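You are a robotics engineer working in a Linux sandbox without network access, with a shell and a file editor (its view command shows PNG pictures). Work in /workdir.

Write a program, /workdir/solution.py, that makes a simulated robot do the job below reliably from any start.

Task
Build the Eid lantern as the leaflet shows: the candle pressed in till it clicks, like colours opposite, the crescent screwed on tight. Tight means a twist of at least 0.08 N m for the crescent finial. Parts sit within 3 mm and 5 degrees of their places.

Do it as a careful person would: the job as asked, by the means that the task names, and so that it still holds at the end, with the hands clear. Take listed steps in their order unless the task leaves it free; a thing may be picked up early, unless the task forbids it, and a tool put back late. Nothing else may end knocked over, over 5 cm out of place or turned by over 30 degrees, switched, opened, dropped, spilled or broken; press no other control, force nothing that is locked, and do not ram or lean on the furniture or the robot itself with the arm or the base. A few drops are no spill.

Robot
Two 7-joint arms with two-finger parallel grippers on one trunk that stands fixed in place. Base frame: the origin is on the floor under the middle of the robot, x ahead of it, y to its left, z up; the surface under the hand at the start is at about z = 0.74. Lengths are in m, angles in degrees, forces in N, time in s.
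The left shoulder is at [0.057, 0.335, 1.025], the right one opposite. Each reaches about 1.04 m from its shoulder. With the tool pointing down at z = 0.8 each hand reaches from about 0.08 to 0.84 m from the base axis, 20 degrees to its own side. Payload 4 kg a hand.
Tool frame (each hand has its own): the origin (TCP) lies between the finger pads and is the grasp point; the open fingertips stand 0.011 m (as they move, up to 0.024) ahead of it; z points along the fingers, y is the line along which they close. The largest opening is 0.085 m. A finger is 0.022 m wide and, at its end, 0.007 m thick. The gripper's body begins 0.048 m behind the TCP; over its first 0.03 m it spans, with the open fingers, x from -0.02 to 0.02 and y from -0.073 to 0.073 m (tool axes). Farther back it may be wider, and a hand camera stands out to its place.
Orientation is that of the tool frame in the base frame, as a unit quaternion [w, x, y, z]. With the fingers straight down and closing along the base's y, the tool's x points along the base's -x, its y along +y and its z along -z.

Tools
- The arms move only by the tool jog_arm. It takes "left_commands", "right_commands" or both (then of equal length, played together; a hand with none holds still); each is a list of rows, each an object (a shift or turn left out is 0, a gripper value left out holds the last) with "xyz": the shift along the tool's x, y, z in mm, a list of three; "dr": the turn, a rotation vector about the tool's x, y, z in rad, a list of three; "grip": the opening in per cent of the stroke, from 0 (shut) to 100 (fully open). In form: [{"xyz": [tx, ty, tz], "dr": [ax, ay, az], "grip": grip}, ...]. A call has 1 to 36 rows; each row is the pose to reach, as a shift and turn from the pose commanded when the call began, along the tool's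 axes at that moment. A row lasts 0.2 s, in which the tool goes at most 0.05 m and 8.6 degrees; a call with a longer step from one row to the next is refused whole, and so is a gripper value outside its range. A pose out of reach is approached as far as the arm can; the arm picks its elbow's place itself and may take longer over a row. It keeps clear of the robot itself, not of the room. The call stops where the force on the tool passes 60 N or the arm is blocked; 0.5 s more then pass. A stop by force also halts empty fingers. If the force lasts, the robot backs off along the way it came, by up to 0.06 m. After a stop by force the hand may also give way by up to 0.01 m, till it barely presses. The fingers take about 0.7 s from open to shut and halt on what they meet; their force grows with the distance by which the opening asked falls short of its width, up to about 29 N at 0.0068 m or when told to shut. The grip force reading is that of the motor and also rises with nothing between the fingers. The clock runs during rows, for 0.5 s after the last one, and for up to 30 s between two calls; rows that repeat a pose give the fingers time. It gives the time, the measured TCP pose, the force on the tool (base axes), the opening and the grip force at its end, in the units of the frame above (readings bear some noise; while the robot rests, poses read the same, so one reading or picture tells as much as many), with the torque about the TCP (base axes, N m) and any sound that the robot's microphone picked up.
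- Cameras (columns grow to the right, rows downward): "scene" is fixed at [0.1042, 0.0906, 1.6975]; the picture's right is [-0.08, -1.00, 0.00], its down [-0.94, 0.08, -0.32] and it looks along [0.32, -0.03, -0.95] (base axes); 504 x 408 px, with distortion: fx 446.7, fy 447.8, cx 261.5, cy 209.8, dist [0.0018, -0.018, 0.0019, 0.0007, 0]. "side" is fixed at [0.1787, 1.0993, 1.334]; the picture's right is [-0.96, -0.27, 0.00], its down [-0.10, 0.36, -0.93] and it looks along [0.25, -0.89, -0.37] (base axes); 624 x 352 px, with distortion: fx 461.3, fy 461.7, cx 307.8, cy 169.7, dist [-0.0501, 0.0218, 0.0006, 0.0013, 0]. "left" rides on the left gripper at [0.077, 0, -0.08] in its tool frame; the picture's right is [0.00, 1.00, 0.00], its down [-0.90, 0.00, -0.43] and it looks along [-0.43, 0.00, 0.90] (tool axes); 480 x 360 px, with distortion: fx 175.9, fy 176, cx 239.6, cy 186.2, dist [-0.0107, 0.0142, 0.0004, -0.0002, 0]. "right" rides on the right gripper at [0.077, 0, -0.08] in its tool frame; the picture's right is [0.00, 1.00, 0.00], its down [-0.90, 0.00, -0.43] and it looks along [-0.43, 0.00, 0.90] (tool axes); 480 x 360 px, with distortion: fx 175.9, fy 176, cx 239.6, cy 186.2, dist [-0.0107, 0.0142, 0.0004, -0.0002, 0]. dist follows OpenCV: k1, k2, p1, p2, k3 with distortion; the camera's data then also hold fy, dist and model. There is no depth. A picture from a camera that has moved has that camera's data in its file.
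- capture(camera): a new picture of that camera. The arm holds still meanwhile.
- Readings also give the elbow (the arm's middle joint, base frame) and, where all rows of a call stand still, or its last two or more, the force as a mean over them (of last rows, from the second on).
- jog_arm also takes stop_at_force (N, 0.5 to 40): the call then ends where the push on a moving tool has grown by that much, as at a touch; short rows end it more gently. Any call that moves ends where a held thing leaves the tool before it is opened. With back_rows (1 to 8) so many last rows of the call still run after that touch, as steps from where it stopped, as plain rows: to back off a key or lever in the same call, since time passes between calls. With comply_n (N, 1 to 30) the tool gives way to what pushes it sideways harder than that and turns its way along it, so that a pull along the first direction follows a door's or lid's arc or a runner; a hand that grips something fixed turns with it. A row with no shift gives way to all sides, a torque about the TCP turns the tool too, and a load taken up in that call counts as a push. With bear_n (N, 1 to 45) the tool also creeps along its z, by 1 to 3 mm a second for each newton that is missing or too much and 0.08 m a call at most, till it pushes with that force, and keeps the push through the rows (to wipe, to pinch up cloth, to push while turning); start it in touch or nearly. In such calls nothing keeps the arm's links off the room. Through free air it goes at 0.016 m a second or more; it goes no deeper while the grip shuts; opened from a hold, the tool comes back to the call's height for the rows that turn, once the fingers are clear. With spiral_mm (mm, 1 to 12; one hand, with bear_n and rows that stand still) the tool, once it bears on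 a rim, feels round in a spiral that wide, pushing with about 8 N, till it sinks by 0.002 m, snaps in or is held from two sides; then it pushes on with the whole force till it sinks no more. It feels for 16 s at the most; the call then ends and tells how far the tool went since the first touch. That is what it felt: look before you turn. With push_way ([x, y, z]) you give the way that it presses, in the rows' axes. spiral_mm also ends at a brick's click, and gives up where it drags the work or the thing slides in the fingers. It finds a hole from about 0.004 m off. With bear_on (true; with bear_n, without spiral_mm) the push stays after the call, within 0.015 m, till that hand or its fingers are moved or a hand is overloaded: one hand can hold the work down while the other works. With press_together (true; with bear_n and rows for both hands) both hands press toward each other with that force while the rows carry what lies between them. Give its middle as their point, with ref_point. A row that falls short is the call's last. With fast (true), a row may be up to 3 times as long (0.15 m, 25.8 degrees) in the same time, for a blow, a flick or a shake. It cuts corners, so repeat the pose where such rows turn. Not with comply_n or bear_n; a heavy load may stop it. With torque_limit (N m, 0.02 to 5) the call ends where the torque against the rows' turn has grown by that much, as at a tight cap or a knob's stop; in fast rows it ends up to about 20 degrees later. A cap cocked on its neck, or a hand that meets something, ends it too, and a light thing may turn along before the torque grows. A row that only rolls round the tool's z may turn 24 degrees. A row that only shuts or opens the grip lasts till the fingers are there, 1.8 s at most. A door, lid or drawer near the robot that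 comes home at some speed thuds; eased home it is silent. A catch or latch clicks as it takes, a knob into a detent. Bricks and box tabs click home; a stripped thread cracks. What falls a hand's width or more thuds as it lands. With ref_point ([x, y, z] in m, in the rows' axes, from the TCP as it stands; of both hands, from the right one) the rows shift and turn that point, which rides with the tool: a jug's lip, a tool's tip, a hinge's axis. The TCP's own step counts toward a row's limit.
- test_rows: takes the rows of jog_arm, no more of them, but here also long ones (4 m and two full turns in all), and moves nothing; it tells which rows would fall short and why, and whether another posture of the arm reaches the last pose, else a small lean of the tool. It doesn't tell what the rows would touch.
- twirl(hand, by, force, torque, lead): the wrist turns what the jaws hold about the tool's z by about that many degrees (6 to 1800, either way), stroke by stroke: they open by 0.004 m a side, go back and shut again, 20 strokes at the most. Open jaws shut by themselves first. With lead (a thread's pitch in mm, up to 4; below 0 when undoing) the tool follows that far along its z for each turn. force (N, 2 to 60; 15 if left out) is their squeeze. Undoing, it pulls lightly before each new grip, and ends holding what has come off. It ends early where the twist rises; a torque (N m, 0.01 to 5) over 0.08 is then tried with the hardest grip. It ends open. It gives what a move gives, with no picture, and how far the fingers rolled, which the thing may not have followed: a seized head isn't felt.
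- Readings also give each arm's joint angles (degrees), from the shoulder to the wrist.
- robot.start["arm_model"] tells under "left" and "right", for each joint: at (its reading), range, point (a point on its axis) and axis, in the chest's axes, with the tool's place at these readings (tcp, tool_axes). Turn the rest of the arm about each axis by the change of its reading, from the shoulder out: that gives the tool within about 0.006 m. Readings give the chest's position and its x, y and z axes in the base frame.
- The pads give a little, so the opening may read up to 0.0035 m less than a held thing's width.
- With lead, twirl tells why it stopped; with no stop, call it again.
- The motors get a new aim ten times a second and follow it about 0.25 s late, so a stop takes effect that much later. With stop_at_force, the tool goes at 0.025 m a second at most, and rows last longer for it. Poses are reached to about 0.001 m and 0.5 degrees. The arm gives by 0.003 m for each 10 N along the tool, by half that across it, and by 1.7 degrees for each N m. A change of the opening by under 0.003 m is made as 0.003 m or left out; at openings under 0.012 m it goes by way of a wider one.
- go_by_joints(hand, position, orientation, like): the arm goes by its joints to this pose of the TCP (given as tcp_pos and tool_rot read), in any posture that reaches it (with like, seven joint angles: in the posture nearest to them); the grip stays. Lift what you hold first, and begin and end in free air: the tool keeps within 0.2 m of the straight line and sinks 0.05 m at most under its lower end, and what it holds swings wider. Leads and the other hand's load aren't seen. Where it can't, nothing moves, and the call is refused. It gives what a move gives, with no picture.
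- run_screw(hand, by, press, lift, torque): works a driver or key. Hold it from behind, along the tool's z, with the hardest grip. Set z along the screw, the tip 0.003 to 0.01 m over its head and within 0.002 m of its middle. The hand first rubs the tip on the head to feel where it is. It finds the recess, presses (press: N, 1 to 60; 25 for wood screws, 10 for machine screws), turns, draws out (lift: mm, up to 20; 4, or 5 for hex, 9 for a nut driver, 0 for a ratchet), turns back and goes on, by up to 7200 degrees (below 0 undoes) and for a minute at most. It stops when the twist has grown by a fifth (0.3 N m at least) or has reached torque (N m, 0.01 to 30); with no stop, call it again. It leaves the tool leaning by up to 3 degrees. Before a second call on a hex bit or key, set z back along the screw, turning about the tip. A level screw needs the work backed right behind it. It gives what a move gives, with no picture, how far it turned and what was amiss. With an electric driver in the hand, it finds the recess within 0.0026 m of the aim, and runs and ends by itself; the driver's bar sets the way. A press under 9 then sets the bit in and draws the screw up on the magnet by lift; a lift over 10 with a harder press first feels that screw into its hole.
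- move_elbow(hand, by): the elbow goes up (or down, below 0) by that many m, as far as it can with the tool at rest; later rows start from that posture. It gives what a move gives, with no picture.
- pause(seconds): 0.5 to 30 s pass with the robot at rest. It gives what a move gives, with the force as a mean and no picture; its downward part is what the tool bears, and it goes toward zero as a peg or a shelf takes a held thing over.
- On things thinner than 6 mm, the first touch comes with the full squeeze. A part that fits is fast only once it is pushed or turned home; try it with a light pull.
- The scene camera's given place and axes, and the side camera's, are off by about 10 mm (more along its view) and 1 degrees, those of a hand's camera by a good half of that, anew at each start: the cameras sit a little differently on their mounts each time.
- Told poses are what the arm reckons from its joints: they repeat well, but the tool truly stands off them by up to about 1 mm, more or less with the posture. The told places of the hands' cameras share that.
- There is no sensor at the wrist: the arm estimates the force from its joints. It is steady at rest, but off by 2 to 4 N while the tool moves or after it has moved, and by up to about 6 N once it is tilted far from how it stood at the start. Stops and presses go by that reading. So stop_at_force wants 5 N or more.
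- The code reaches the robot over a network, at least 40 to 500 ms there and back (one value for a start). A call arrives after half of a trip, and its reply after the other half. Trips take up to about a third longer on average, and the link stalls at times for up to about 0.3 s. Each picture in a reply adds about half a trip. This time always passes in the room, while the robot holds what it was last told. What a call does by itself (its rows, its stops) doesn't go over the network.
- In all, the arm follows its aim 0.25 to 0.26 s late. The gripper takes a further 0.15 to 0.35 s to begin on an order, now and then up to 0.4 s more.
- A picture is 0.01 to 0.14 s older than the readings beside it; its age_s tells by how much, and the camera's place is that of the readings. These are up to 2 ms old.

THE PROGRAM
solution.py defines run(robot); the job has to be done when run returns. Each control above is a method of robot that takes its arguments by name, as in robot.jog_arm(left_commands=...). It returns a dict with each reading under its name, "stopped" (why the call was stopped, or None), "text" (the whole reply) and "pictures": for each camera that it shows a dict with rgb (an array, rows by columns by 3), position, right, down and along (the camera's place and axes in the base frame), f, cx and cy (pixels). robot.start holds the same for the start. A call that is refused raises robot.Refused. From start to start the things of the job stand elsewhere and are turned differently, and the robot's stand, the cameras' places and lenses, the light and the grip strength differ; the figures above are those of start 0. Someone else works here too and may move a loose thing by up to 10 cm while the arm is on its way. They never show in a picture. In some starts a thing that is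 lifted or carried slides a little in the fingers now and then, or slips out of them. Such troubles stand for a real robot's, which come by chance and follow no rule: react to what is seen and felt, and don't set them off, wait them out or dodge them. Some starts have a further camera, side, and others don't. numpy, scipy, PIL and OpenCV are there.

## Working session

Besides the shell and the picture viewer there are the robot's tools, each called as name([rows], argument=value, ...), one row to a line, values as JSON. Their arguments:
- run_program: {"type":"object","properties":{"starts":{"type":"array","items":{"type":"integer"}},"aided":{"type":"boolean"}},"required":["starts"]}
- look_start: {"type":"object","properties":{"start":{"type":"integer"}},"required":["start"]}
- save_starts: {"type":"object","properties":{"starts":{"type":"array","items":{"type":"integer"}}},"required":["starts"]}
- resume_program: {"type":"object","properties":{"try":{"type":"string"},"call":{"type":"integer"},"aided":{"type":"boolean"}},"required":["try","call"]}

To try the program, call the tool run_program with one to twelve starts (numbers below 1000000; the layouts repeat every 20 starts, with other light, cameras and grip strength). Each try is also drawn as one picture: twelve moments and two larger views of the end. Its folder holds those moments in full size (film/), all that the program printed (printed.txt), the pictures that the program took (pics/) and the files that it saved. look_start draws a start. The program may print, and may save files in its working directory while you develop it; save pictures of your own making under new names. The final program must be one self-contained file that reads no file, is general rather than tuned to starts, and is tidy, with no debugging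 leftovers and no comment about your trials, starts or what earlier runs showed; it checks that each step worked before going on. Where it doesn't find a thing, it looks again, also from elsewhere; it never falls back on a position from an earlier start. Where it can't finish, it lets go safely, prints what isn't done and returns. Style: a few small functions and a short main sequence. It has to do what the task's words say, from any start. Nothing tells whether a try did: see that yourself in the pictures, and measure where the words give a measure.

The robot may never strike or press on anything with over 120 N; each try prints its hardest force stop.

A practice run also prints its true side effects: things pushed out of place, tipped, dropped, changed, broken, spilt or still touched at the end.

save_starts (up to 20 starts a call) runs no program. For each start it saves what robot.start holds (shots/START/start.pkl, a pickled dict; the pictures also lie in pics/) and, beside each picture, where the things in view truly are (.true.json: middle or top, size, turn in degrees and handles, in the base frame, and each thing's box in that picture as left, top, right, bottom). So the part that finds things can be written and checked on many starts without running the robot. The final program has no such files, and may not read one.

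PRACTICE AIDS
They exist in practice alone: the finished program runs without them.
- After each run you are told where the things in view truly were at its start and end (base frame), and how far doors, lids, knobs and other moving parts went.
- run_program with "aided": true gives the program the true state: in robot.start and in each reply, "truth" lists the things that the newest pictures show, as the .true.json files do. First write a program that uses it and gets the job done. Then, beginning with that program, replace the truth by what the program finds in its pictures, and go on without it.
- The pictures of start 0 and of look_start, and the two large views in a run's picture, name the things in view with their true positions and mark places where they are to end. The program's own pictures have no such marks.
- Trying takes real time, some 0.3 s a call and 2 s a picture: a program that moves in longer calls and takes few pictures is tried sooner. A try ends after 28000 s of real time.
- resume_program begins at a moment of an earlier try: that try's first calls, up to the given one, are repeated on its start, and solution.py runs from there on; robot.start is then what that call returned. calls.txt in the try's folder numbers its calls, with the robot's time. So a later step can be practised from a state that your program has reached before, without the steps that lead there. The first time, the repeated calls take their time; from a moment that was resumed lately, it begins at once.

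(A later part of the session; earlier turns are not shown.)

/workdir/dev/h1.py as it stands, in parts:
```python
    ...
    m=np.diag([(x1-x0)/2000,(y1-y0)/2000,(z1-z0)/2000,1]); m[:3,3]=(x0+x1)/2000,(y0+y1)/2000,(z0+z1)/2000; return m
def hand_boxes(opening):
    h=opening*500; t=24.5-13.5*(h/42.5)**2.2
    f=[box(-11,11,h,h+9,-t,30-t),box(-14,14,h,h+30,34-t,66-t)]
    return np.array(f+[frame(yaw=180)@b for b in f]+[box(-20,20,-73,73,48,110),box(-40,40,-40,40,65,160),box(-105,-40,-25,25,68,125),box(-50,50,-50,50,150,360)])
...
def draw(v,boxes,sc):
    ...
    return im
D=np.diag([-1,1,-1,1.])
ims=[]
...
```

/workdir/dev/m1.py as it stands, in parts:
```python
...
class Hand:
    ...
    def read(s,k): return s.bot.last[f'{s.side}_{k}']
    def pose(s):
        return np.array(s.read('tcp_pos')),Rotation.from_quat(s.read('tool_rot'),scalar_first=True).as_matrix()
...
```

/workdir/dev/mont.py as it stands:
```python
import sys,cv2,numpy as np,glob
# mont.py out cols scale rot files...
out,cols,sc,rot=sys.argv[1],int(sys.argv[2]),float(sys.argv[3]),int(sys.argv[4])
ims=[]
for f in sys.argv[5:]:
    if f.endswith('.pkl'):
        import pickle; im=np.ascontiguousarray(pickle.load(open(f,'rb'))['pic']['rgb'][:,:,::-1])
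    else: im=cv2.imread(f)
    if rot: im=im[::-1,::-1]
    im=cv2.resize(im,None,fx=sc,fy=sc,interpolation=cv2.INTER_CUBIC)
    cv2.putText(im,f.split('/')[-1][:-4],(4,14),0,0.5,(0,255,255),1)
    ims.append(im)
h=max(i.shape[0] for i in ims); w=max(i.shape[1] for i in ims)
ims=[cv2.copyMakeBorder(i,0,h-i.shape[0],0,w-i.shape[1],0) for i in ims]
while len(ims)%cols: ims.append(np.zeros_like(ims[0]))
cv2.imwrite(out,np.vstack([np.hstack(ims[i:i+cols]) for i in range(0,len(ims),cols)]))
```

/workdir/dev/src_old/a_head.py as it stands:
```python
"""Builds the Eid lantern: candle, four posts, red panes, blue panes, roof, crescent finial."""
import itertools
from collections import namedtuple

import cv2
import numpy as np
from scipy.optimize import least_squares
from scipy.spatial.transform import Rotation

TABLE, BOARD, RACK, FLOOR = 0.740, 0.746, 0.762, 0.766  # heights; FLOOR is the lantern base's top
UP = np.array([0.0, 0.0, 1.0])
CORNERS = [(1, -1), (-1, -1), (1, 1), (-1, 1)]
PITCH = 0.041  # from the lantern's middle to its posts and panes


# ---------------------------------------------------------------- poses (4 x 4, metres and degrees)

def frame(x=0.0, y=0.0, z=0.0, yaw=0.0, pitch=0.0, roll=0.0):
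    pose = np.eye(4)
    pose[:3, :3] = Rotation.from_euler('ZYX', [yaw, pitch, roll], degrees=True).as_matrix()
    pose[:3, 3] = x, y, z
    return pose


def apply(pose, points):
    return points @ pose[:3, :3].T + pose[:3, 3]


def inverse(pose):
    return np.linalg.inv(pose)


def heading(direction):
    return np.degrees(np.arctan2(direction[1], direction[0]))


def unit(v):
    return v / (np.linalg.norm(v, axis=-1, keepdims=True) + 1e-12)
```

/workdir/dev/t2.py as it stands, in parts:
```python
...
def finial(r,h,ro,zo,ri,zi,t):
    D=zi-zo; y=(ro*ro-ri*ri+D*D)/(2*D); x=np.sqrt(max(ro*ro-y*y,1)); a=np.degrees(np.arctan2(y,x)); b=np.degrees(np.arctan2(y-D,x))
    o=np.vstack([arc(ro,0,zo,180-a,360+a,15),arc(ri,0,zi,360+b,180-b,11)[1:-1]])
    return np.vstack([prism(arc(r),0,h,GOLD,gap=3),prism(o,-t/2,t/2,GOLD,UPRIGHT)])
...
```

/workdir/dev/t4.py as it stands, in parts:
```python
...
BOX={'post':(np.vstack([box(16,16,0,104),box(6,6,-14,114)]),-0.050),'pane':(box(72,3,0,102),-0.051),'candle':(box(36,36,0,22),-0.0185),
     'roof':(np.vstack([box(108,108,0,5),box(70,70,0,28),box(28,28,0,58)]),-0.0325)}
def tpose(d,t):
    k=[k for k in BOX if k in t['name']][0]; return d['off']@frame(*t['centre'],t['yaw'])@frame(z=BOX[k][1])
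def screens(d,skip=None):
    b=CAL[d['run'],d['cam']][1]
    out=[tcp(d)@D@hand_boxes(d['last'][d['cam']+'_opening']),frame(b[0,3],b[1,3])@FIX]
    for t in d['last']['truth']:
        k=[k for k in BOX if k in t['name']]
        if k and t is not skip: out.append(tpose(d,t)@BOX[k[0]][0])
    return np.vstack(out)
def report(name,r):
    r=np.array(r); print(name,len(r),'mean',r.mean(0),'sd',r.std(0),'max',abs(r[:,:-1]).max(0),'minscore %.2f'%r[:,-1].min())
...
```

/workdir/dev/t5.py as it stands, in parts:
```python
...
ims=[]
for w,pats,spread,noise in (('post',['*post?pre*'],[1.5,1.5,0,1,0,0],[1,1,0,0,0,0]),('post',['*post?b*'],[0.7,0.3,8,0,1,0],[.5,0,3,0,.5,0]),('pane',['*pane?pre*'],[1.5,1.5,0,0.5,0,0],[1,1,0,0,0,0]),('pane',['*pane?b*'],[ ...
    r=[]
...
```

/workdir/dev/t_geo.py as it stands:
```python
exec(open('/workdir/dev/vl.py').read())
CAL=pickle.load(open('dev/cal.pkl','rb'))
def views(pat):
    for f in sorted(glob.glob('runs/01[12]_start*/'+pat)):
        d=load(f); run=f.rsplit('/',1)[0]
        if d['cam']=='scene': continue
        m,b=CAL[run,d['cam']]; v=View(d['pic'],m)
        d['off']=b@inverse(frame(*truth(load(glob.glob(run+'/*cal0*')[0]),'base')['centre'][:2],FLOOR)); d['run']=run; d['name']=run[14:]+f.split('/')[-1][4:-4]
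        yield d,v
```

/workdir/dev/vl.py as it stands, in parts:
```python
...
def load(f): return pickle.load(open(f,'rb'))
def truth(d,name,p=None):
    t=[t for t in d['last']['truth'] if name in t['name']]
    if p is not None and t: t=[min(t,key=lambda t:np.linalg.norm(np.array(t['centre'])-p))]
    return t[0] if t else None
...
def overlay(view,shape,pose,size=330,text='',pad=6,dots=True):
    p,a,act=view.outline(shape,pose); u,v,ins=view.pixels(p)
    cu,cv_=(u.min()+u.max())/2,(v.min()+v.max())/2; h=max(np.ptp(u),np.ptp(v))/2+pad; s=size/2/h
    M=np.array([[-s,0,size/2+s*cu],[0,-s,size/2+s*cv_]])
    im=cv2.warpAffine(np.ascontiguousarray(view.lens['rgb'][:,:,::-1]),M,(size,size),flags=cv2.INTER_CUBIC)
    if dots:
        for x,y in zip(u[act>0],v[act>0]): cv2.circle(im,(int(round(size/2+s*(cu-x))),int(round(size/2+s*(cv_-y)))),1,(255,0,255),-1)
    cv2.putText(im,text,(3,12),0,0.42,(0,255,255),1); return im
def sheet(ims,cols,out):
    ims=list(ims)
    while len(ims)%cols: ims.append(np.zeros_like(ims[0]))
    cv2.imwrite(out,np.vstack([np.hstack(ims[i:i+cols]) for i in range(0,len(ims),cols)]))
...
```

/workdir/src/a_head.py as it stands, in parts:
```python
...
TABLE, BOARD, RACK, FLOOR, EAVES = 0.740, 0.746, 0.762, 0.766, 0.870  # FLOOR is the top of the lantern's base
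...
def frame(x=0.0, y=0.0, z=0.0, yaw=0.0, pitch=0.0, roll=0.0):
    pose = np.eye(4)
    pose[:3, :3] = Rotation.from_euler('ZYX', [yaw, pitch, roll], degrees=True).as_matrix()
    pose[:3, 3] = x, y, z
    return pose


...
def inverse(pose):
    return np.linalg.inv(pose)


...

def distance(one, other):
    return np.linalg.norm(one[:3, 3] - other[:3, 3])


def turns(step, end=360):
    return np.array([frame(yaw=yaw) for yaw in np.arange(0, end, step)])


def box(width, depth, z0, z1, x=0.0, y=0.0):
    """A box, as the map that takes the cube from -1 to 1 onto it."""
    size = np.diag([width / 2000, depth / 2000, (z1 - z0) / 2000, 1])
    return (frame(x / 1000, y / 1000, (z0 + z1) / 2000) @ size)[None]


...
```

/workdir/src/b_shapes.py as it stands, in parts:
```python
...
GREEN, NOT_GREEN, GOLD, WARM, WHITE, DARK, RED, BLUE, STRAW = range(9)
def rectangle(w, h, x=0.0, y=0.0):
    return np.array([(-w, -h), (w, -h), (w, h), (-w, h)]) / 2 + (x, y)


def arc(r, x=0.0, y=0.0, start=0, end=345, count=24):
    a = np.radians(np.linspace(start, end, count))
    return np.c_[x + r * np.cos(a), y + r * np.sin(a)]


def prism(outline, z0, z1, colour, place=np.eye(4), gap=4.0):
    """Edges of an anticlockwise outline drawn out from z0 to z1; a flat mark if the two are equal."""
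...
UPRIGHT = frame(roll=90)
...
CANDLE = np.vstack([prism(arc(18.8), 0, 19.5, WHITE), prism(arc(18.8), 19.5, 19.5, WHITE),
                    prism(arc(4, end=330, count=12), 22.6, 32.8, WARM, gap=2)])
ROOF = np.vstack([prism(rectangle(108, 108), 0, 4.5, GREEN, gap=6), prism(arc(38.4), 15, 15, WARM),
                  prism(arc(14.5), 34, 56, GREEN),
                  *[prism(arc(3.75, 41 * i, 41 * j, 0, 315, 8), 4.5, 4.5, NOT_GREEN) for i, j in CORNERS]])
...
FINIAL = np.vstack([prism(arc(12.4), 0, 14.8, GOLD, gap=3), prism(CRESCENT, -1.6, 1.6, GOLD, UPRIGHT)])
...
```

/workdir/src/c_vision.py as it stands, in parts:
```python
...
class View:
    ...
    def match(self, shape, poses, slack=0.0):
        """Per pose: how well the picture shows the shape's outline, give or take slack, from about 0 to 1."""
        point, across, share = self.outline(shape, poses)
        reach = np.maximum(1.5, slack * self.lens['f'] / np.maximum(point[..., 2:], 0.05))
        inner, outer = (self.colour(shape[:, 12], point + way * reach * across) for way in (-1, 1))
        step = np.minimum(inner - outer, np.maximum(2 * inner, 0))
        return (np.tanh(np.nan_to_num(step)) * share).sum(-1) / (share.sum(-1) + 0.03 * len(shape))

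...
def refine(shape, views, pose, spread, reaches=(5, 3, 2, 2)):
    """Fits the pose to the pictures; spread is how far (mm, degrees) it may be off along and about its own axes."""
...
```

```bash
cd /workdir && cat > dev/t7.py <<'E'
exec(open('/workdir/dev/t4.py').read())
ims=[]
A=list(views('*post?a*'))
for d,v in A[::3]:
    T=tcp(d)@D; t=truth(d,'post',T[:3,3]-[0,0,.05]); P=tpose(d,t); P=P@max(turns(90),key=lambda q:((P@q)[:3,0]@T[:3,0]))
    top=POST[POST[:,2]>0.094]
    ims.append(overlay(v,top,P,300,d['name'],pad=8))
for d,v in list(views('*post?b*'))[::6]:
    T=tcp(d)@D; t=truth(d,'post',T[:3,3]-[0,0,.05]); P=tpose(d,t); P=P@max(turns(90),key=lambda q:((P@q)[:3,0]@T[:3,0]))
    ims.append(overlay(v,POST[POST[:,2]<0.01],P,300,d['name'],pad=10))
sheet(ims,6,'v/m.png')
E
python3 dev/t7.py; python3 dev/t6.py v | head -36 | cut -c1-90
```

```text
1_post0b [-1.35 -0.23 -0.6  -0.96  0.23  0.45  1.04 -0.36  0.45  0.34  0.66]
1_post1b [-0.75 -0.53 -0.31 -0.76 -0.17  0.08  1.2  -0.11  0.46  0.31  0.66]
1_post2b [-0.84  0.28 -0.3  -1.12  0.48  0.7   0.83  0.25  0.47  0.41  0.76]
1_post3b [-0.38  0.23 -1.   -0.04  0.26  0.32  0.6  -0.94  0.48  0.23  0.45]
2_post0b [-1.41  0.17  0.7  -0.99  0.41  0.75  0.39 -0.04  0.57  0.5   0.73]
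2_post1b [-0.99 -0.52 -0.7  -0.55 -0.22  0.68  0.67  0.67  0.54  0.44  0.67]
2_post2b [-1.52 -0.8   0.9  -1.86  0.44  0.3   1.24 -1.35  0.56  0.53  0.74]
2_post3b [-0.85  0.23 -0.1   0.02  0.3  -0.04  0.37  0.29  0.56  0.44  0.52]
3_post0b [-0.73  0.12  0.2  -0.68  0.41  0.71  0.48  1.16  0.48  0.33  0.64]
3_post1b [ 0.85  0.51 -0.2   0.83  0.05  0.69  0.52 -0.09  0.44  0.26  0.64]
3_post2b [-0.95  0.01  0.9  -0.91  0.21  0.14  0.59 -0.64  0.51  0.42  0.72]
3_post3b [-0.55 -0.71 -0.69 -0.12 -0.13  0.08  0.81 -2.12  0.48  0.26  0.34]
4_post0b [-0.84 -0.43 -1.   -1.19  0.02 -0.03  0.01  0.47  0.35  0.3   0.68]
4_post1b [-1.51  0.33 -0.   -0.98  0.22  0.7   0.88 -0.36  0.36  0.19  0.67]
4_post2b [-0.75 -0.78  0.9  -1.33 -0.62 -0.24  0.33  0.2   0.38  0.44  0.8 ]
4_post3b [-0.35 -0.27 -0.7  -0.23 -0.09 -0.18  0.67 -0.74  0.39  0.16  0.51]
5_post0b [-0.24 -0.68 -0.5   0.24 -0.03  0.32  0.67  0.73  0.45  0.36  0.65]
5_post1b [ 0.37 -0.34 -1.2   0.84 -0.33 -0.39  0.09  0.31  0.51  0.33  0.64]
5_post2b [-0.23 -0.04  0.4  -0.22 -0.45  0.06  0.55  0.48  0.47  0.41  0.73]
5_post3b [ 0.47  0.04 -0.81  0.72  0.17 -0.51  0.49 -0.5   0.51  0.28  0.46]
6_post0b [-0.99  0.54  0.4  -0.85  0.91 -0.39  0.31 -0.92  0.51  0.39  0.66]
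6_post1b [ 0.19 -0.13 -0.6  -0.14  0.22  0.11  0.71 -0.24  0.47  0.23  0.69]
6_post2b [-1.04 -0.54 -0.4  -0.94 -0.22 -0.12  0.24 -1.08  0.49  0.44  0.77]
6_post3b [-0.86 -0.02  0.31 -0.27  0.19  0.02  0.03  0.56  0.43  0.26  0.46]
7_post0b [-0.96  0.3  -1.   -0.38  0.26  0.76  0.85  1.15  0.49  0.35  0.74]
7_post1b [-1.36  0.77  0.8  -0.73  0.8   0.12  0.38 -0.77  0.47  0.32  0.63]
7_post2b [-0.28  0.27 -0.4  -0.32  0.13  0.27  0.31  0.38  0.47  0.39  0.77]
7_post3b [ 0.15 -0.09  0.49  0.26 -0.27  0.04  0.96  0.01  0.48  0.27  0.57]
8_post0b [-2.12 -0.02  0.4  -1.59  0.3  -0.18  0.1   0.08  0.5   0.42  0.68]
8_post1b [ 0.32 -0.27 -0.61  0.11  0.48 -0.13  1.32  0.38  0.47  0.42  0.69]
8_post2b [-1.05 -0.35 -0.4  -1.03 -0.13  0.17  0.56  0.5   0.52  0.46  0.77]
8_post3b [-1.43 -0.01  0.51 -0.59  0.69  0.24  0.87 -1.56  0.49  0.35  0.43]
9_post0b [ 0.2   0.2  -0.2   0.81 -0.21  0.39  0.22  1.18  0.41  0.2   0.62]
9_post1b [-0.24  0.73  0.5  -0.31  0.83  0.31  0.08 -0.24  0.41  0.16  0.62]
9_post2b [-0.9  -0.05 -0.8  -0.9   0.3   0.69  0.69  0.07  0.4   0.34  0.71]
9_post3b [-0.1  -0.2   0.8   0.21 -0.63  0.19  0.32 -1.05  0.43  0.24  0.32]
```

View /workdir/v/m.png

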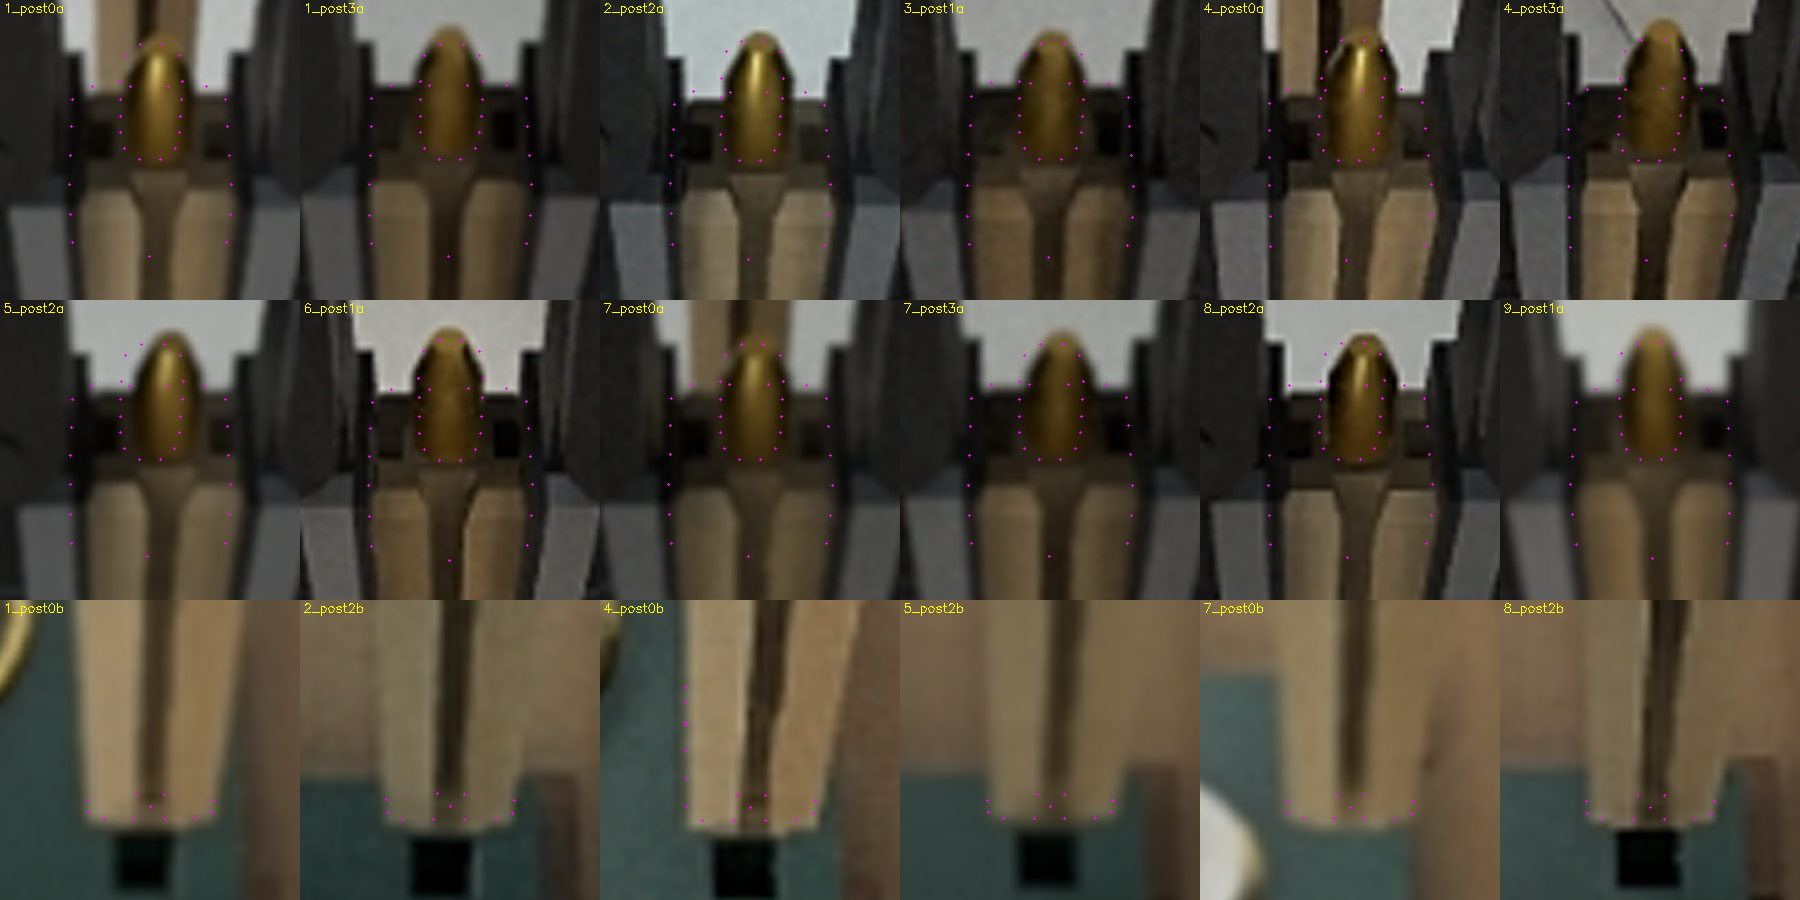

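```bash
cd /workdir && cat > dev/t8.py <<'E'
exec(open('/workdir/dev/t4.py').read())
def slide(marks,v,P):
    poses=np.array([frame(z=-z/1000)@P for z in np.arange(-3,20,0.5)]); s=v.match(marks,poses); return poses[s.argmax()],s.max()
data=[]
for (dp,vp),(da,va),(db,vb) in zip(views('*post?pre*'),views('*post?a*'),views('*post?b*')):
    w='post'; Ta,Tb=tcp(da)@D,tcp(db)@D; t=truth(da,w,Ta[:3,3]-[0,0,.05]); t2=truth(db,w,Tb[:3,3]-[0,0,.05])
    P=tpose(da,t); P=P@max(turns(90),key=lambda q:((P@q)[:3,0]@Ta[:3,0]))
    va.screens=screens(da,t)[6:]; vb.screens=screens(db,t2); b=CAL[db['run'],db['cam']][1]; vp.screens=screens(dp,truth(dp,w,Ta[:3,3]-[0,0,.05]))
    vb.screens=np.vstack([vb.screens[:10],vb.screens[13:],tpose(db,t2)@BOX[w][0]])
    B,s3=refine(PLINTH,[vb],b,[1,1,0,0.5,0,0],(3,2,2)); tb=truth(db,'base'); TB=frame(*tb['centre'][:2],FLOOR,tb['yaw']+90); TP=inverse(db['off'])@tpose(db,t2)
    data.append((vp,va,vb,Ta,Tb,P,B,b,(inverse(TB)@TP)[:3,3]))
def test(name,shape,pin,sp,pre=False):
    r=[]
    for vp,va,vb,Ta,Tb,P,B,b,true in data:
        Q,sc=refine(shape,[vp if pre else va],P,[sp,sp,0,0,0,0],(3,2,2)); Q,s2=slide(pin,vb,Tb@inverse(Ta)@Q); R=Tb[:3,:3].T*1000
        r.append(np.r_[(R@((inverse(B)@Q)[:3,3]-true))[[0,2]],(R@((inverse(b)@Q)[:3,3]-true))[0],s2,sc])
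    report(name,r)
def post(w=16,z0=0,top=114):
    pin=np.vstack([prism(arc(3,end=315,count=8),104,110,GOLD,gap=2),prism(arc(1.6,end=270,count=4),top,top,GOLD)])
    return np.vstack([prism(rectangle(w,w),z0,104,STRAW),pin,*[prism(rectangle(3.4, 92, y=50), 8, 8, DARK, turn @ UPRIGHT, gap=8) for turn in turns(90)]]),pin
test('nominal',*post(),0)
for w,z0 in ((16,0),(16,-1.5),(15.5,-2),(16,-3)):
    for sp in (0.3,2): test(f'{w} {z0} {sp}',*post(w,z0),sp); test(f'   pre {w} {z0} {sp}',*post(w,z0),sp,True)
E
python3 dev/t8.py
```

```text
nominal 36 mean [-0.6   0.32 -0.42  0.62  0.41] sd [0.61 0.57 0.51 0.05 0.07] max [2.31 1.51 1.8  0.7 ] minscore 0.25
16 0 0.3 36 mean [-0.44  0.19 -0.25  0.66  0.46] sd [0.56 0.47 0.54 0.03 0.05] max [1.48 1.01 1.66 0.71] minscore 0.34
   pre 16 0 0.3 36 mean [-0.51  0.21 -0.32  0.62  0.46] sd [0.55 0.52 0.6  0.08 0.07] max [1.58 1.49 1.89 0.71] minscore 0.35
16 0 2 36 mean [-0.44  0.17 -0.25  0.66  0.46] sd [0.63 0.49 0.62 0.03 0.05] max [1.9  1.01 1.8  0.71] minscore 0.33
   pre 16 0 2 36 mean [-0.49  0.21 -0.31  0.62  0.46] sd [0.57 0.51 0.64 0.08 0.07] max [1.52 1.49 2.02 0.71] minscore 0.35
16 -1.5 0.3 36 mean [-0.35  0.12 -0.16  0.66  0.45] sd [0.55 0.48 0.53 0.03 0.05] max [1.51 1.01 1.39 0.71] minscore 0.32
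   pre 16 -1.5 0.3 36 mean [-0.48  0.2  -0.29  0.62  0.45] sd [0.55 0.5  0.61 0.08 0.07] max [1.54 1.49 1.98 0.71] minscore 0.34
16 -1.5 2 36 mean [-0.29  0.1  -0.1   0.66  0.45] sd [0.6  0.5  0.58 0.03 0.05] max [1.47 1.01 1.65 0.71] minscore 0.32
   pre 16 -1.5 2 36 mean [-0.46  0.19 -0.27  0.62  0.45] sd [0.58 0.56 0.66 0.08 0.07] max [1.49 1.49 2.09 0.71] minscore 0.34
15.5 -2 0.3 36 mean [-0.44  0.2  -0.25  0.66  0.45] sd [0.57 0.5  0.56 0.03 0.05] max [1.58 1.01 1.73 0.71] minscore 0.33
   pre 15.5 -2 0.3 36 mean [-0.49  0.17 -0.3   0.62  0.45] sd [0.55 0.49 0.6  0.08 0.07] max [1.56 1.49 1.91 0.71] minscore 0.34
15.5 -2 2 36 mean [-0.45  0.2  -0.26  0.66  0.45] sd [0.65 0.51 0.65 0.03 0.05] max [2.24 1.4  1.84 0.71] minscore 0.33
   pre 15.5 -2 2 36 mean [-0.47  0.2  -0.29  0.62  0.45] sd [0.57 0.53 0.65 0.08 0.07] max [1.5  1.49 2.   0.71] minscore 0.34
16 -3 0.3 36 mean [-0.37  0.17 -0.18  0.66  0.45] sd [0.58 0.48 0.55 0.03 0.05] max [1.58 1.01 1.42 0.71] minscore 0.32
   pre 16 -3 0.3 36 mean [-0.46  0.17 -0.27  0.62  0.45] sd [0.56 0.48 0.61 0.08 0.07] max [1.53 1.49 2.07 0.71] minscore 0.33
16 -3 2 36 mean [-0.34  0.12 -0.16  0.66  0.45] sd [0.69 0.54 0.67 0.03 0.05] max [2.25 1.4  1.71 0.71] minscore 0.32
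   pre 16 -3 2 36 mean [-0.43  0.17 -0.25  0.62  0.45] sd [0.58 0.57 0.65 0.08 0.07] max [1.52 1.49 2.13 0.71] minscore 0.33
```

```bash
cd /workdir && grep -l twirl dev/e*.py runs/*/solution.py; for r in 009_start0 010_start0; do echo == $r; grep -n -B8 -A14 twirl runs/$r/solution.py | tail -45 | cut -c1-260; cut -c1-330 runs/$r/printed.txt | tail -22; done; grep -n -i "spiral" runs/013_start2/solution.py | cut -c1-300; grep -i -A2 spiral runs/013_start2/printed.txt | cut -c1-420 | head
```

```text
dev/e6.py
dev/e7.py
runs/007_start0/solution.py
runs/008_start0/solution.py
runs/009_start0/solution.py
runs/010_start0/solution.py
== 009_start0
80-def run(robot):
81-    b=Bot(robot); L,R=b.L,b.Rr
82-    f=things(b,'finial')[0]; q=np.array(f['centre']); Y=down(-9); sh(R,'start')
83-    R.go([q[0],q[1],0.81],Y,grip=55); R.go([q[0],q[1],0.7725],step=0.01); sh(R,'at')
84-    R.grip(0); sh(R,'grip')
85-    R.go([q[0],q[1],0.99]); Y=down(-20); R.go([0.467,0.007,0.99],Y); R.go([0.467,0.007,0.966],step=0.005)
86-    R.go([0.467,0.007,0.945],stop_at_force=6); sh(R,'touch');  b.shot('right','g3'); tr(b,'finial')
87-    for i in range(4):
88:        r=b.call('twirl',hand='right',by=1440,force=15,torque=0.15,lead=1.0); R.sync(); sh(R,'twirl'); print({k:v for k,v in r.items() if not k.startswith(('left','right','chest','text','truth'))}); b.shot('right',f'g4{i}'); tr(b,'finial');tr(b,'roof')
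89-        if r['fingers rolled']<1400: break
90-    R.grip(0); sh(R,'grip')
91-    for i in range(6):
92-        r=R.go(R.p,R.R@rz(2)); sh(R,'turn'); 
93-        if abs(R.get('torque')[2])>0.4: break
94-    b.shot('right'); tr(b,'finial');tr(b,'roof');tr(b,'base')
95-    R.grip(55)
96-    R.go(R.p+[0,0,0.05],grip=55); b.shot('right','g5'); tr(b,'finial')
97-    R.go([0.45,-0.13,1.02],down(-90,0)); R.go([0.467,-0.06,0.96],down(-90,60)); b.shot('right','g6');tr(b,'finial');tr(b,'roof');tr(b,'base')
grip cmd [ 331.  -162.   772.5] is [ 330.7 -161.8  771.8] F [0.7, 1.5, 1.8] T [-0.31, 0.1, -0.01] o 0.026 j7 71.6 
STOP stopped in row 1 (right hand): the force on the tool changed by as much as was asked; the commanded pose now lies on the row's line, as far along as the tool got
touch cmd [467.    7.9 958.1] is [467.    7.9 958.1] F [1.1, -1.1, -0.6] T [0.09, 0.2, 0.01] o 0.0256 j7 89.1 stopped in row 1 (right hand): the force on the tool changed by as much as was asked; the commanded pose now lies on the row's line, as far along as the tool got
  TRUE [('cres', [0.467, 0.007, 0.951], 170.0, 0)]
twirl cmd [465.2   7.6 957.2] is [465.2   7.6 957.2] F [0.0, -1.4, -1.3] T [0.12, 0.25, -0.13] o 0.0388 j7 -175.2 fingers rolled: 1030.0 | strokes: 6
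{'stopped': None, 'time': 418.5, 'fingers rolled': 1030.0, 'strokes': 6, 'pictures': {}}
  TRUE [('cres', [0.467, 0.007, 0.948], -135.0, 0)]
  TRUE [('lant', [0.467, 0.007, 0.902], 89.0, 0)]
grip cmd [465.2   7.6 957.2] is [465.    7.9 956.6] F [0.2, -1.9, -1.6] T [0.19, 0.26, -0.18] o 0.0256 j7 -175.1 
turn cmd [465.2   7.6 957.2] is [465.1   7.9 956.7] F [1.0, -1.6, -3.5] T [-0.02, 0.28, -0.13] o 0.0256 j7 -175.4 
turn cmd [465.2   7.6 957.2] is [465.1   8.  956.6] F [0.1, -1.5, -3.3] T [-0.14, 0.16, 0.0] o 0.0256 j7 -175.2 
turn cmd [465.2   7.6 957.2] is [465.    7.7 956.6] F [0.2, -1.5, -2.4] T [-0.06, -0.03, 0.04] o 0.0256 j7 -175.5 
turn cmd [465.2   7.6 957.2] is [464.8   7.8 956.6] F [0.4, -1.5, -1.9] T [0.09, 0.06, -0.02] o 0.0256 j7 -175.3 
turn cmd [465.2   7.6 957.2] is [464.9   7.8 956.6] F [1.2, -1.2, -1.4] T [0.0, 0.35, -0.02] o 0.0256 j7 -175.6 
turn cmd [465.2   7.6 957.2] is [464.7   8.  956.6] F [2.2, -0.9, -1.6] T [0.09, 0.45, 0.05] o 0.0256 j7 -175.4 
  TRUE [('cres', [0.466, 0.008, 0.948], -146.0, 0)]
  TRUE [('lant', [0.466, 0.008, 0.903], 88.0, 0)]
  TRUE [('lant', [0.467, 0.007, 0.759], -90.0, 0)]
  TRUE [('cres', [0.467, 0.007, 0.948], -145.0, 0)]
  TRUE [('cres', [0.467, 0.007, 0.948], -145.0, 0)]
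  TRUE [('lant', [0.467, 0.007, 0.902], 89.0, 0)]
  TRUE [('lant', [0.467, 0.007, 0.759], -90.0, 0)]
== 010_start0
81-    b=Bot(robot); L,R=b.L,b.Rr
82-    f=things(b,'finial')[0]; q=np.array(f['centre']); Y=down(-9); sh(R,'start')
83-    R.go([q[0],q[1],0.81],Y,grip=55); R.go([q[0],q[1],0.7725],step=0.01); sh(R,'at')
84-    R.grip(0); sh(R,'grip')
85-    R.go([q[0],q[1],0.99]); Y=down(-20); R.go([0.467,0.007,0.99],Y); R.go([0.467,0.007,0.966],step=0.005)
86-    R.go([0.467,0.007,0.945],stop_at_force=6); sh(R,'touch');  b.shot('right','g3'); tr(b,'finial')
87-    z=R.p[2]
88-    for i in range(8):
89:        r=b.call('twirl',hand='right',by=720,force=15,torque=0.15,lead=1.0); R.sync(); sh(R,'twirl'); print({k:v for k,v in r.items() if not k.startswith(('left','right','chest','text','truth'))}); b.shot('right',f'g4{i}'); tr(b,'finial');tr(b,'roof')
90-        if r['fingers rolled']<700: break
91-        z-=0.002; R.go([0.467,0.007,z],Rot.from_euler('z',np.arctan2(-R.R[1,0],-R.R[0,0])).as_matrix()@DOWN); sh(R,'recentre')
92-    R.go(R.p,R.R@rz(-30)); R.grip(0); sh(R,'grip')
93-    for i in range(6):
94-        r=R.go(R.p,R.R@rz(2)); sh(R,'turn'); 
95-        if abs(R.get('torque')[2])>0.4: break
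96-    b.shot('right'); tr(b,'finial');tr(b,'roof');tr(b,'base')
97-    R.grip(55)
98-    R.go(R.p+[0,0,0.05],grip=55); b.shot('right','g5'); tr(b,'finial')
99-    
  TRUE [('lant', [0.467, 0.007, 0.902], 89.0, 0)]
recentre cmd [467.    7.  954.4] is [467.1   6.3 955.3] F [0.6, -1.5, -0.7] T [0.22, 0.11, 0.19] o 0.0388 j7 -53.5 
twirl cmd [466.6   7.2 953.7] is [466.6   7.2 953.7] F [1.7, -0.7, -0.9] T [0.04, 0.29, 0.08] o 0.0388 j7 -53.7 fingers rolled: 720.0 | strokes: 6
{'stopped': None, 'time': 526.1, 'fingers rolled': 720.0, 'strokes': 6, 'pictures': {}}
  TRUE [('cres', [0.467, 0.007, 0.945], 177.0, 0)]
  TRUE [('lant', [0.467, 0.007, 0.902], 89.0, 0)]
recentre cmd [467.    7.  952.4] is [466.5   7.2 952.5] F [2.1, -0.6, -0.4] T [0.01, 0.4, 0.15] o 0.0388 j7 -53.6 
twirl cmd [467.4   7.  952.5] is [467.4   7.  952.5] F [0.1, 1.4, -2.2] T [-0.31, 0.14, 0.1] o 0.0388 j7 -71.6 fingers rolled: 11.0 | strokes: 2 | stopped: the twist at the wrist rose to the torque asked for
{'stopped': 'the twist at the wrist rose to the torque asked for', 'time': 539.5, 'fingers rolled': 11.0, 'strokes': 2, 'pictures': {}}
  TRUE [('cres', [0.467, 0.007, 0.945], 160.0, 0)]
  TRUE [('lant', [0.467, 0.007, 0.902], 90.0, 0)]
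grip cmd [467.4   7.  952.5] is [467.    7.  952.9] F [1.6, 0.7, -0.1] T [-0.14, 0.2, 0.11] o 0.0256 j7 -45.3 
turn cmd [467.4   7.  952.5] is [466.6   7.1 953.3] F [1.0, 0.9, -0.8] T [-0.29, 0.17, 0.06] o 0.0256 j7 -47.1 
turn cmd [467.4   7.  952.5] is [466.5   7.3 953.3] F [0.4, 0.2, -1.1] T [-0.06, 0.08, 0.33] o 0.0256 j7 -48.4 
turn cmd [467.4   7.  952.5] is [467.    7.3 953.3] F [0.4, 0.2, -0.8] T [-0.05, 0.16, 0.39] o 0.0256 j7 -50.2 
turn cmd [467.4   7.  952.5] is [467.5   7.4 953.2] F [0.2, 0.2, -0.8] T [0.08, 0.12, 0.4] o 0.026 j7 -52.0 
turn cmd [467.4   7.  952.5] is [467.3   7.5 953.2] F [0.1, 0.3, -0.7] T [-0.02, 0.07, 0.34] o 0.026 j7 -53.7 
turn cmd [467.4   7.  952.5] is [467.2   7.6 953.2] F [-0.2, 0.3, -1.3] T [-0.04, 0.07, 0.3] o 0.026 j7 -55.4 
  TRUE [('cres', [0.467, 0.007, 0.945], 157.0, 0)]
  TRUE [('lant', [0.467, 0.007, 0.903], 87.0, 0)]
  TRUE [('lant', [0.467, 0.007, 0.759], -90.0, 0)]
  TRUE [('cres', [0.467, 0.007, 0.945], 158.0, 0)]
91:            L.go(p+vec(0.004,0,-0.006)); r=b.call('jog_arm',left_commands=[{}]*3,bear_n=10,spiral_mm=6); L.sync(); print('spiral',L.p-p,r['text'][:400]); held(b,L,'post','sp')
spiral [-0.0016 -0.0008 -0.0231] time: 115.1
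left_tcp_pos: [0.4244, -0.0848, 0.8589]
left_tool_rot: [0.008, -0.706, 0.708, -0.007]
```

```bash
cd /workdir && python3 - <<'E'
import json,glob,numpy as np,pickle
for s in range(20):
    T={}
    for f in glob.glob(f'shots/{s}/pics/*.true.json'):
        for x in json.load(open(f))['things']: T[(x['name'],tuple(x['centre']))]=x
    b=[x for x in T.values() if x['name']=='lantern base'][0]; c=np.array(b['centre'])
    print(s,[(x['name'],np.round(np.array(x['centre'])[:2]-c[:2],2).tolist(),x['size']) for x in T.values() if not any(k in x['name'] for k in('lantern','post','pane','candle','finial','leaflet'))],end='; ')
print()
for f in sorted(glob.glob('runs/012_start5/*cal[024]*'))+sorted(glob.glob('runs/012_start5/*finlook*')):
    d=pickle.load(open(f,'rb')); print(d['cam'],f[-9:],d['last'][d['cam']+'_joint angles'])
E
python3 dev/mont.py v/m.png 5 0.75 0 $(for s in $(seq 0 19); do echo shots/$s/pics/*scene.png; done)
```

```text
0 []; 1 []; 2 []; 3 []; 4 []; 5 []; 6 []; 7 []; 8 []; 9 []; 10 []; 11 []; 12 []; 13 []; 14 []; 15 []; 16 []; 17 []; 18 []; 19 []; 
left _cal0.pkl [31.9, 54.3, -33.7, 38.1, 26.7, 92.7, 128.3]
left _cal2.pkl [45.9, 47.0, -14.8, 68.6, 25.1, 73.9, 54.4]
left _cal4.pkl [49.6, 47.8, 7.8, 70.0, -6.7, 62.6, -41.1]
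right _cal0.pkl [-2.2, 46.5, -61.2, 70.8, 39.7, 84.1, 125.5]
right _cal2.pkl [19.9, 51.3, -37.0, 68.3, 43.9, 76.9, 59.6]
right _cal4.pkl [18.9, 36.1, -16.8, 96.3, 12.6, 49.6, -40.8]
right look0.pkl [-0.4, 26.0, -51.3, 97.3, 21.8, 67.6, 103.2]
right look1.pkl [8.5, 13.6, -34.2, 111.6, 8.9, 57.7, 23.3]
right look2.pkl [27.7, 16.8, -25.6, 110.7, 8.8, 54.5, -77.7]
```

View /workdir/v/m.png

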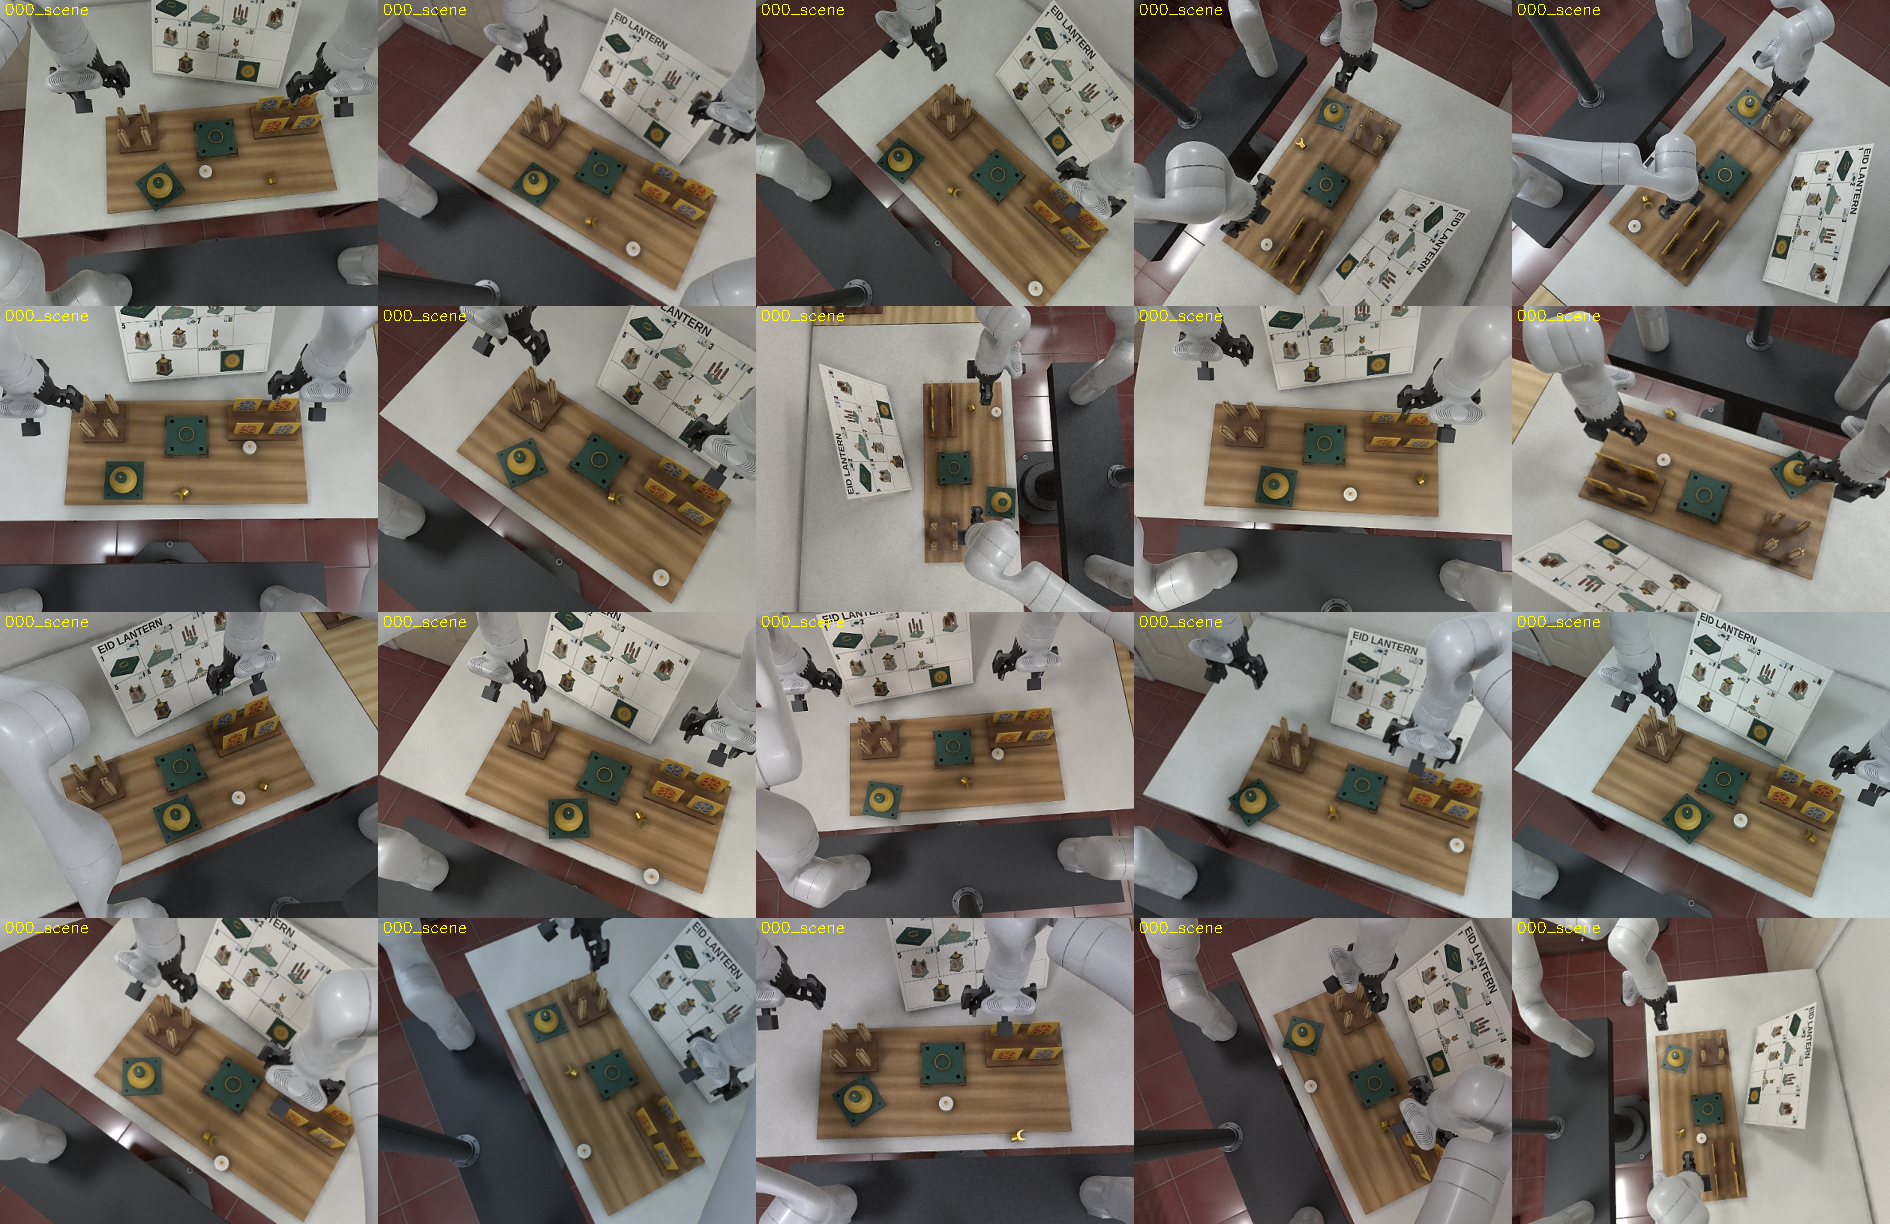

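```bash
cd /workdir && python3 - <<'E'
s=open('src/a_head.py').read()
s=s.replace('''def distance(one, other):''','''def raised(pose, by):
    return frame(z=by) @ pose


def lean(pose):
    return np.degrees(np.arccos(min(pose[2, 2], 1)))


def distance(one, other):''')
open('src/a_head.py','w').write(s)
s=open('src/b_shapes.py').read()
s=s[:s.index('POST = ')]+'''PIN = np.vstack([prism(arc(3, end=315, count=8), 104, 110, GOLD, gap=2), prism(arc(1.6, end=270, count=4), 114, 114, GOLD)])
POST = np.vstack([PIN, prism(rectangle(16, 16), -1.5, 104, STRAW),
                  *[prism(rectangle(3.4, 92, y=50), 8, 8, DARK, turn @ UPRIGHT, gap=8) for turn in turns(90)]])
ARCH = np.vstack([arc(32, -8, 62, 0, 75.5, 6), arc(32, 8, 62, 119.6, 180, 5), [(-24, 12), (24, 12)]])
PANES = {colour: np.vstack([prism(rectangle(72, 102, y=51), -1.5, 1.5, GOLD, UPRIGHT),
                            *[prism(ARCH, 1.5, 1.5, colour, turn @ UPRIGHT) for turn in turns(180)]])
         for colour in (RED, BLUE)}


# ---------------------------------------------------------------- the kit and its jig

@dataclass(eq=False)
class Part:
    name: str
    shape: np.ndarray
    boxes: np.ndarray
    telltale: tuple           # a colour, and a point at which the part shows it
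    rests: list               # the ways it can stand or lie loose, each turned all round
    alike: np.ndarray         # turns about its axis that make no difference in its seat
    grips: np.ndarray         # poses of the hand on it
    width: float              # between the fingers
    depth: float              # how far it goes into its seat
    push: float               # the force that seats it, in N
    marks: np.ndarray = None  # edges that show the holding hand how far it has slid
    pose: np.ndarray = None   # where it was last seen


def grips(height, step, pitches=(0,), past=0.0):
    """Hand poses with the fingertips at a height on the part's axis, or so far past it."""
    return np.array([raised(turn, height) @ frame(pitch=pitch) @ frame(z=0.0225 - past)
                     for turn in turns(step) for pitch in pitches])


def kit():
    """The candle, a post, a pane, the roof and the finial."""
    sideways = frame(yaw=90) @ grips(0.013, 180, (62, 70), 0.005)
    return (
        Part('candle', CANDLE, box(36, 36, 0, 24), (WARM, (0, 0, 0.027)), [turns(360)], turns(30),
             grips(0.0095, 15, (0, -15, 15)), 0.0376, 0.006, 25, CANDLE),
        Part('post', POST, np.vstack([box(16, 16, 0, 104), box(6, 6, -14, 114)]), None, [], turns(90),
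             grips(0.069, 90), 0.016, 0.014, 8, PIN),
        Part('pane', PANES[RED], box(72, 3, 0, 102), None, [], turns(180),
             grips(0.072, 180), 0.003, 0.104, 8),
        Part('roof', ROOF, np.vstack([box(108, 108, 0, 5), box(70, 70, 0, 28), box(28, 28, 0, 56), box(6, 6, 0, 65)]),
             (GOLD, (0.028, 0, 0.02)), [turns(7.5, 90)], turns(90), grips(0.041, 15, (0, -15, 15)), 0.030, 0.010, 10, ROOF),
        Part('finial', FINIAL, box(26, 26, 0, 38), (GOLD, (0, 0, 0.007)),
             [turns(15) @ frame(z=0.013, roll=90) @ frame(z=-0.015), turns(15, 180)], turns(30),
             np.vstack([frame(yaw=0) @ grips(0.0035, 180), sideways]), 0.026, 0.004, 6, FINIAL))


POST_RACK = [frame(x, y, RACK) for y in (0.205, 0.27) for x in (0.005, 0.075)]
PANE_RACK = [frame(x, y, BOARD, 90) for y in (-0.17, -0.27) for x in (0.005, 0.075)]
GROUND = np.vstack([box(1200, 1600, 700, 740, 300), box(310, 680, 700, 746, -40), box(124, 124, 700, 758),
                    box(112, 112, 700, 766), box(43, 43, 700, 772),
                    box(110, 105, 700, 762, 40, 237.5), box(110, 200, 700, 762, 40, -220)])
KEEP_OUT = np.vstack([box(400, 800, 700, 1010, 385), box(1000, 400, 700, 900, 0, 720), box(1000, 400, 700, 900, 0, -720)])
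CUSHION = box(1200, 1600, 700, 812)  # as high as a loose part, wherever one may have been put


def spots(x, y, half_x, half_y, step=0.004):
    """Points of the board and the table, in a rectangle about x and y."""
    grid = np.mgrid[x - half_x:x + half_x:step, y - half_y:y + half_y:step].reshape(2, -1).T
    return np.c_[grid, np.where((abs(grid - (-0.04, 0)) < (0.155, 0.34)).all(1), BOARD, TABLE)]


'''
open('src/b_shapes.py','w').write(s)
E
cat > dev/rk.py <<'E'
exec(open('/workdir/dev/h1.py').read().split("D=np.diag")[0].replace("def box(","def box_(").replace("def hand_boxes","def hb"))
ims=[]
for pat in ('*_posts*','*_panes*'):
  for d,v in list(views(pat))[:2]:
    b=CAL[d['run'],d['cam']][1]; G=GROUND[1:].copy()
    ims.append(draw(v,frame(b[0,3],b[1,3])@G@frame(z=0.999)@np.diag([1,1,1e-3,1]),1.8)[::-1,::-1])
sheet(ims,2,'v/m.png')
E
python3 dev/rk.py
```

```text
(no output)
```

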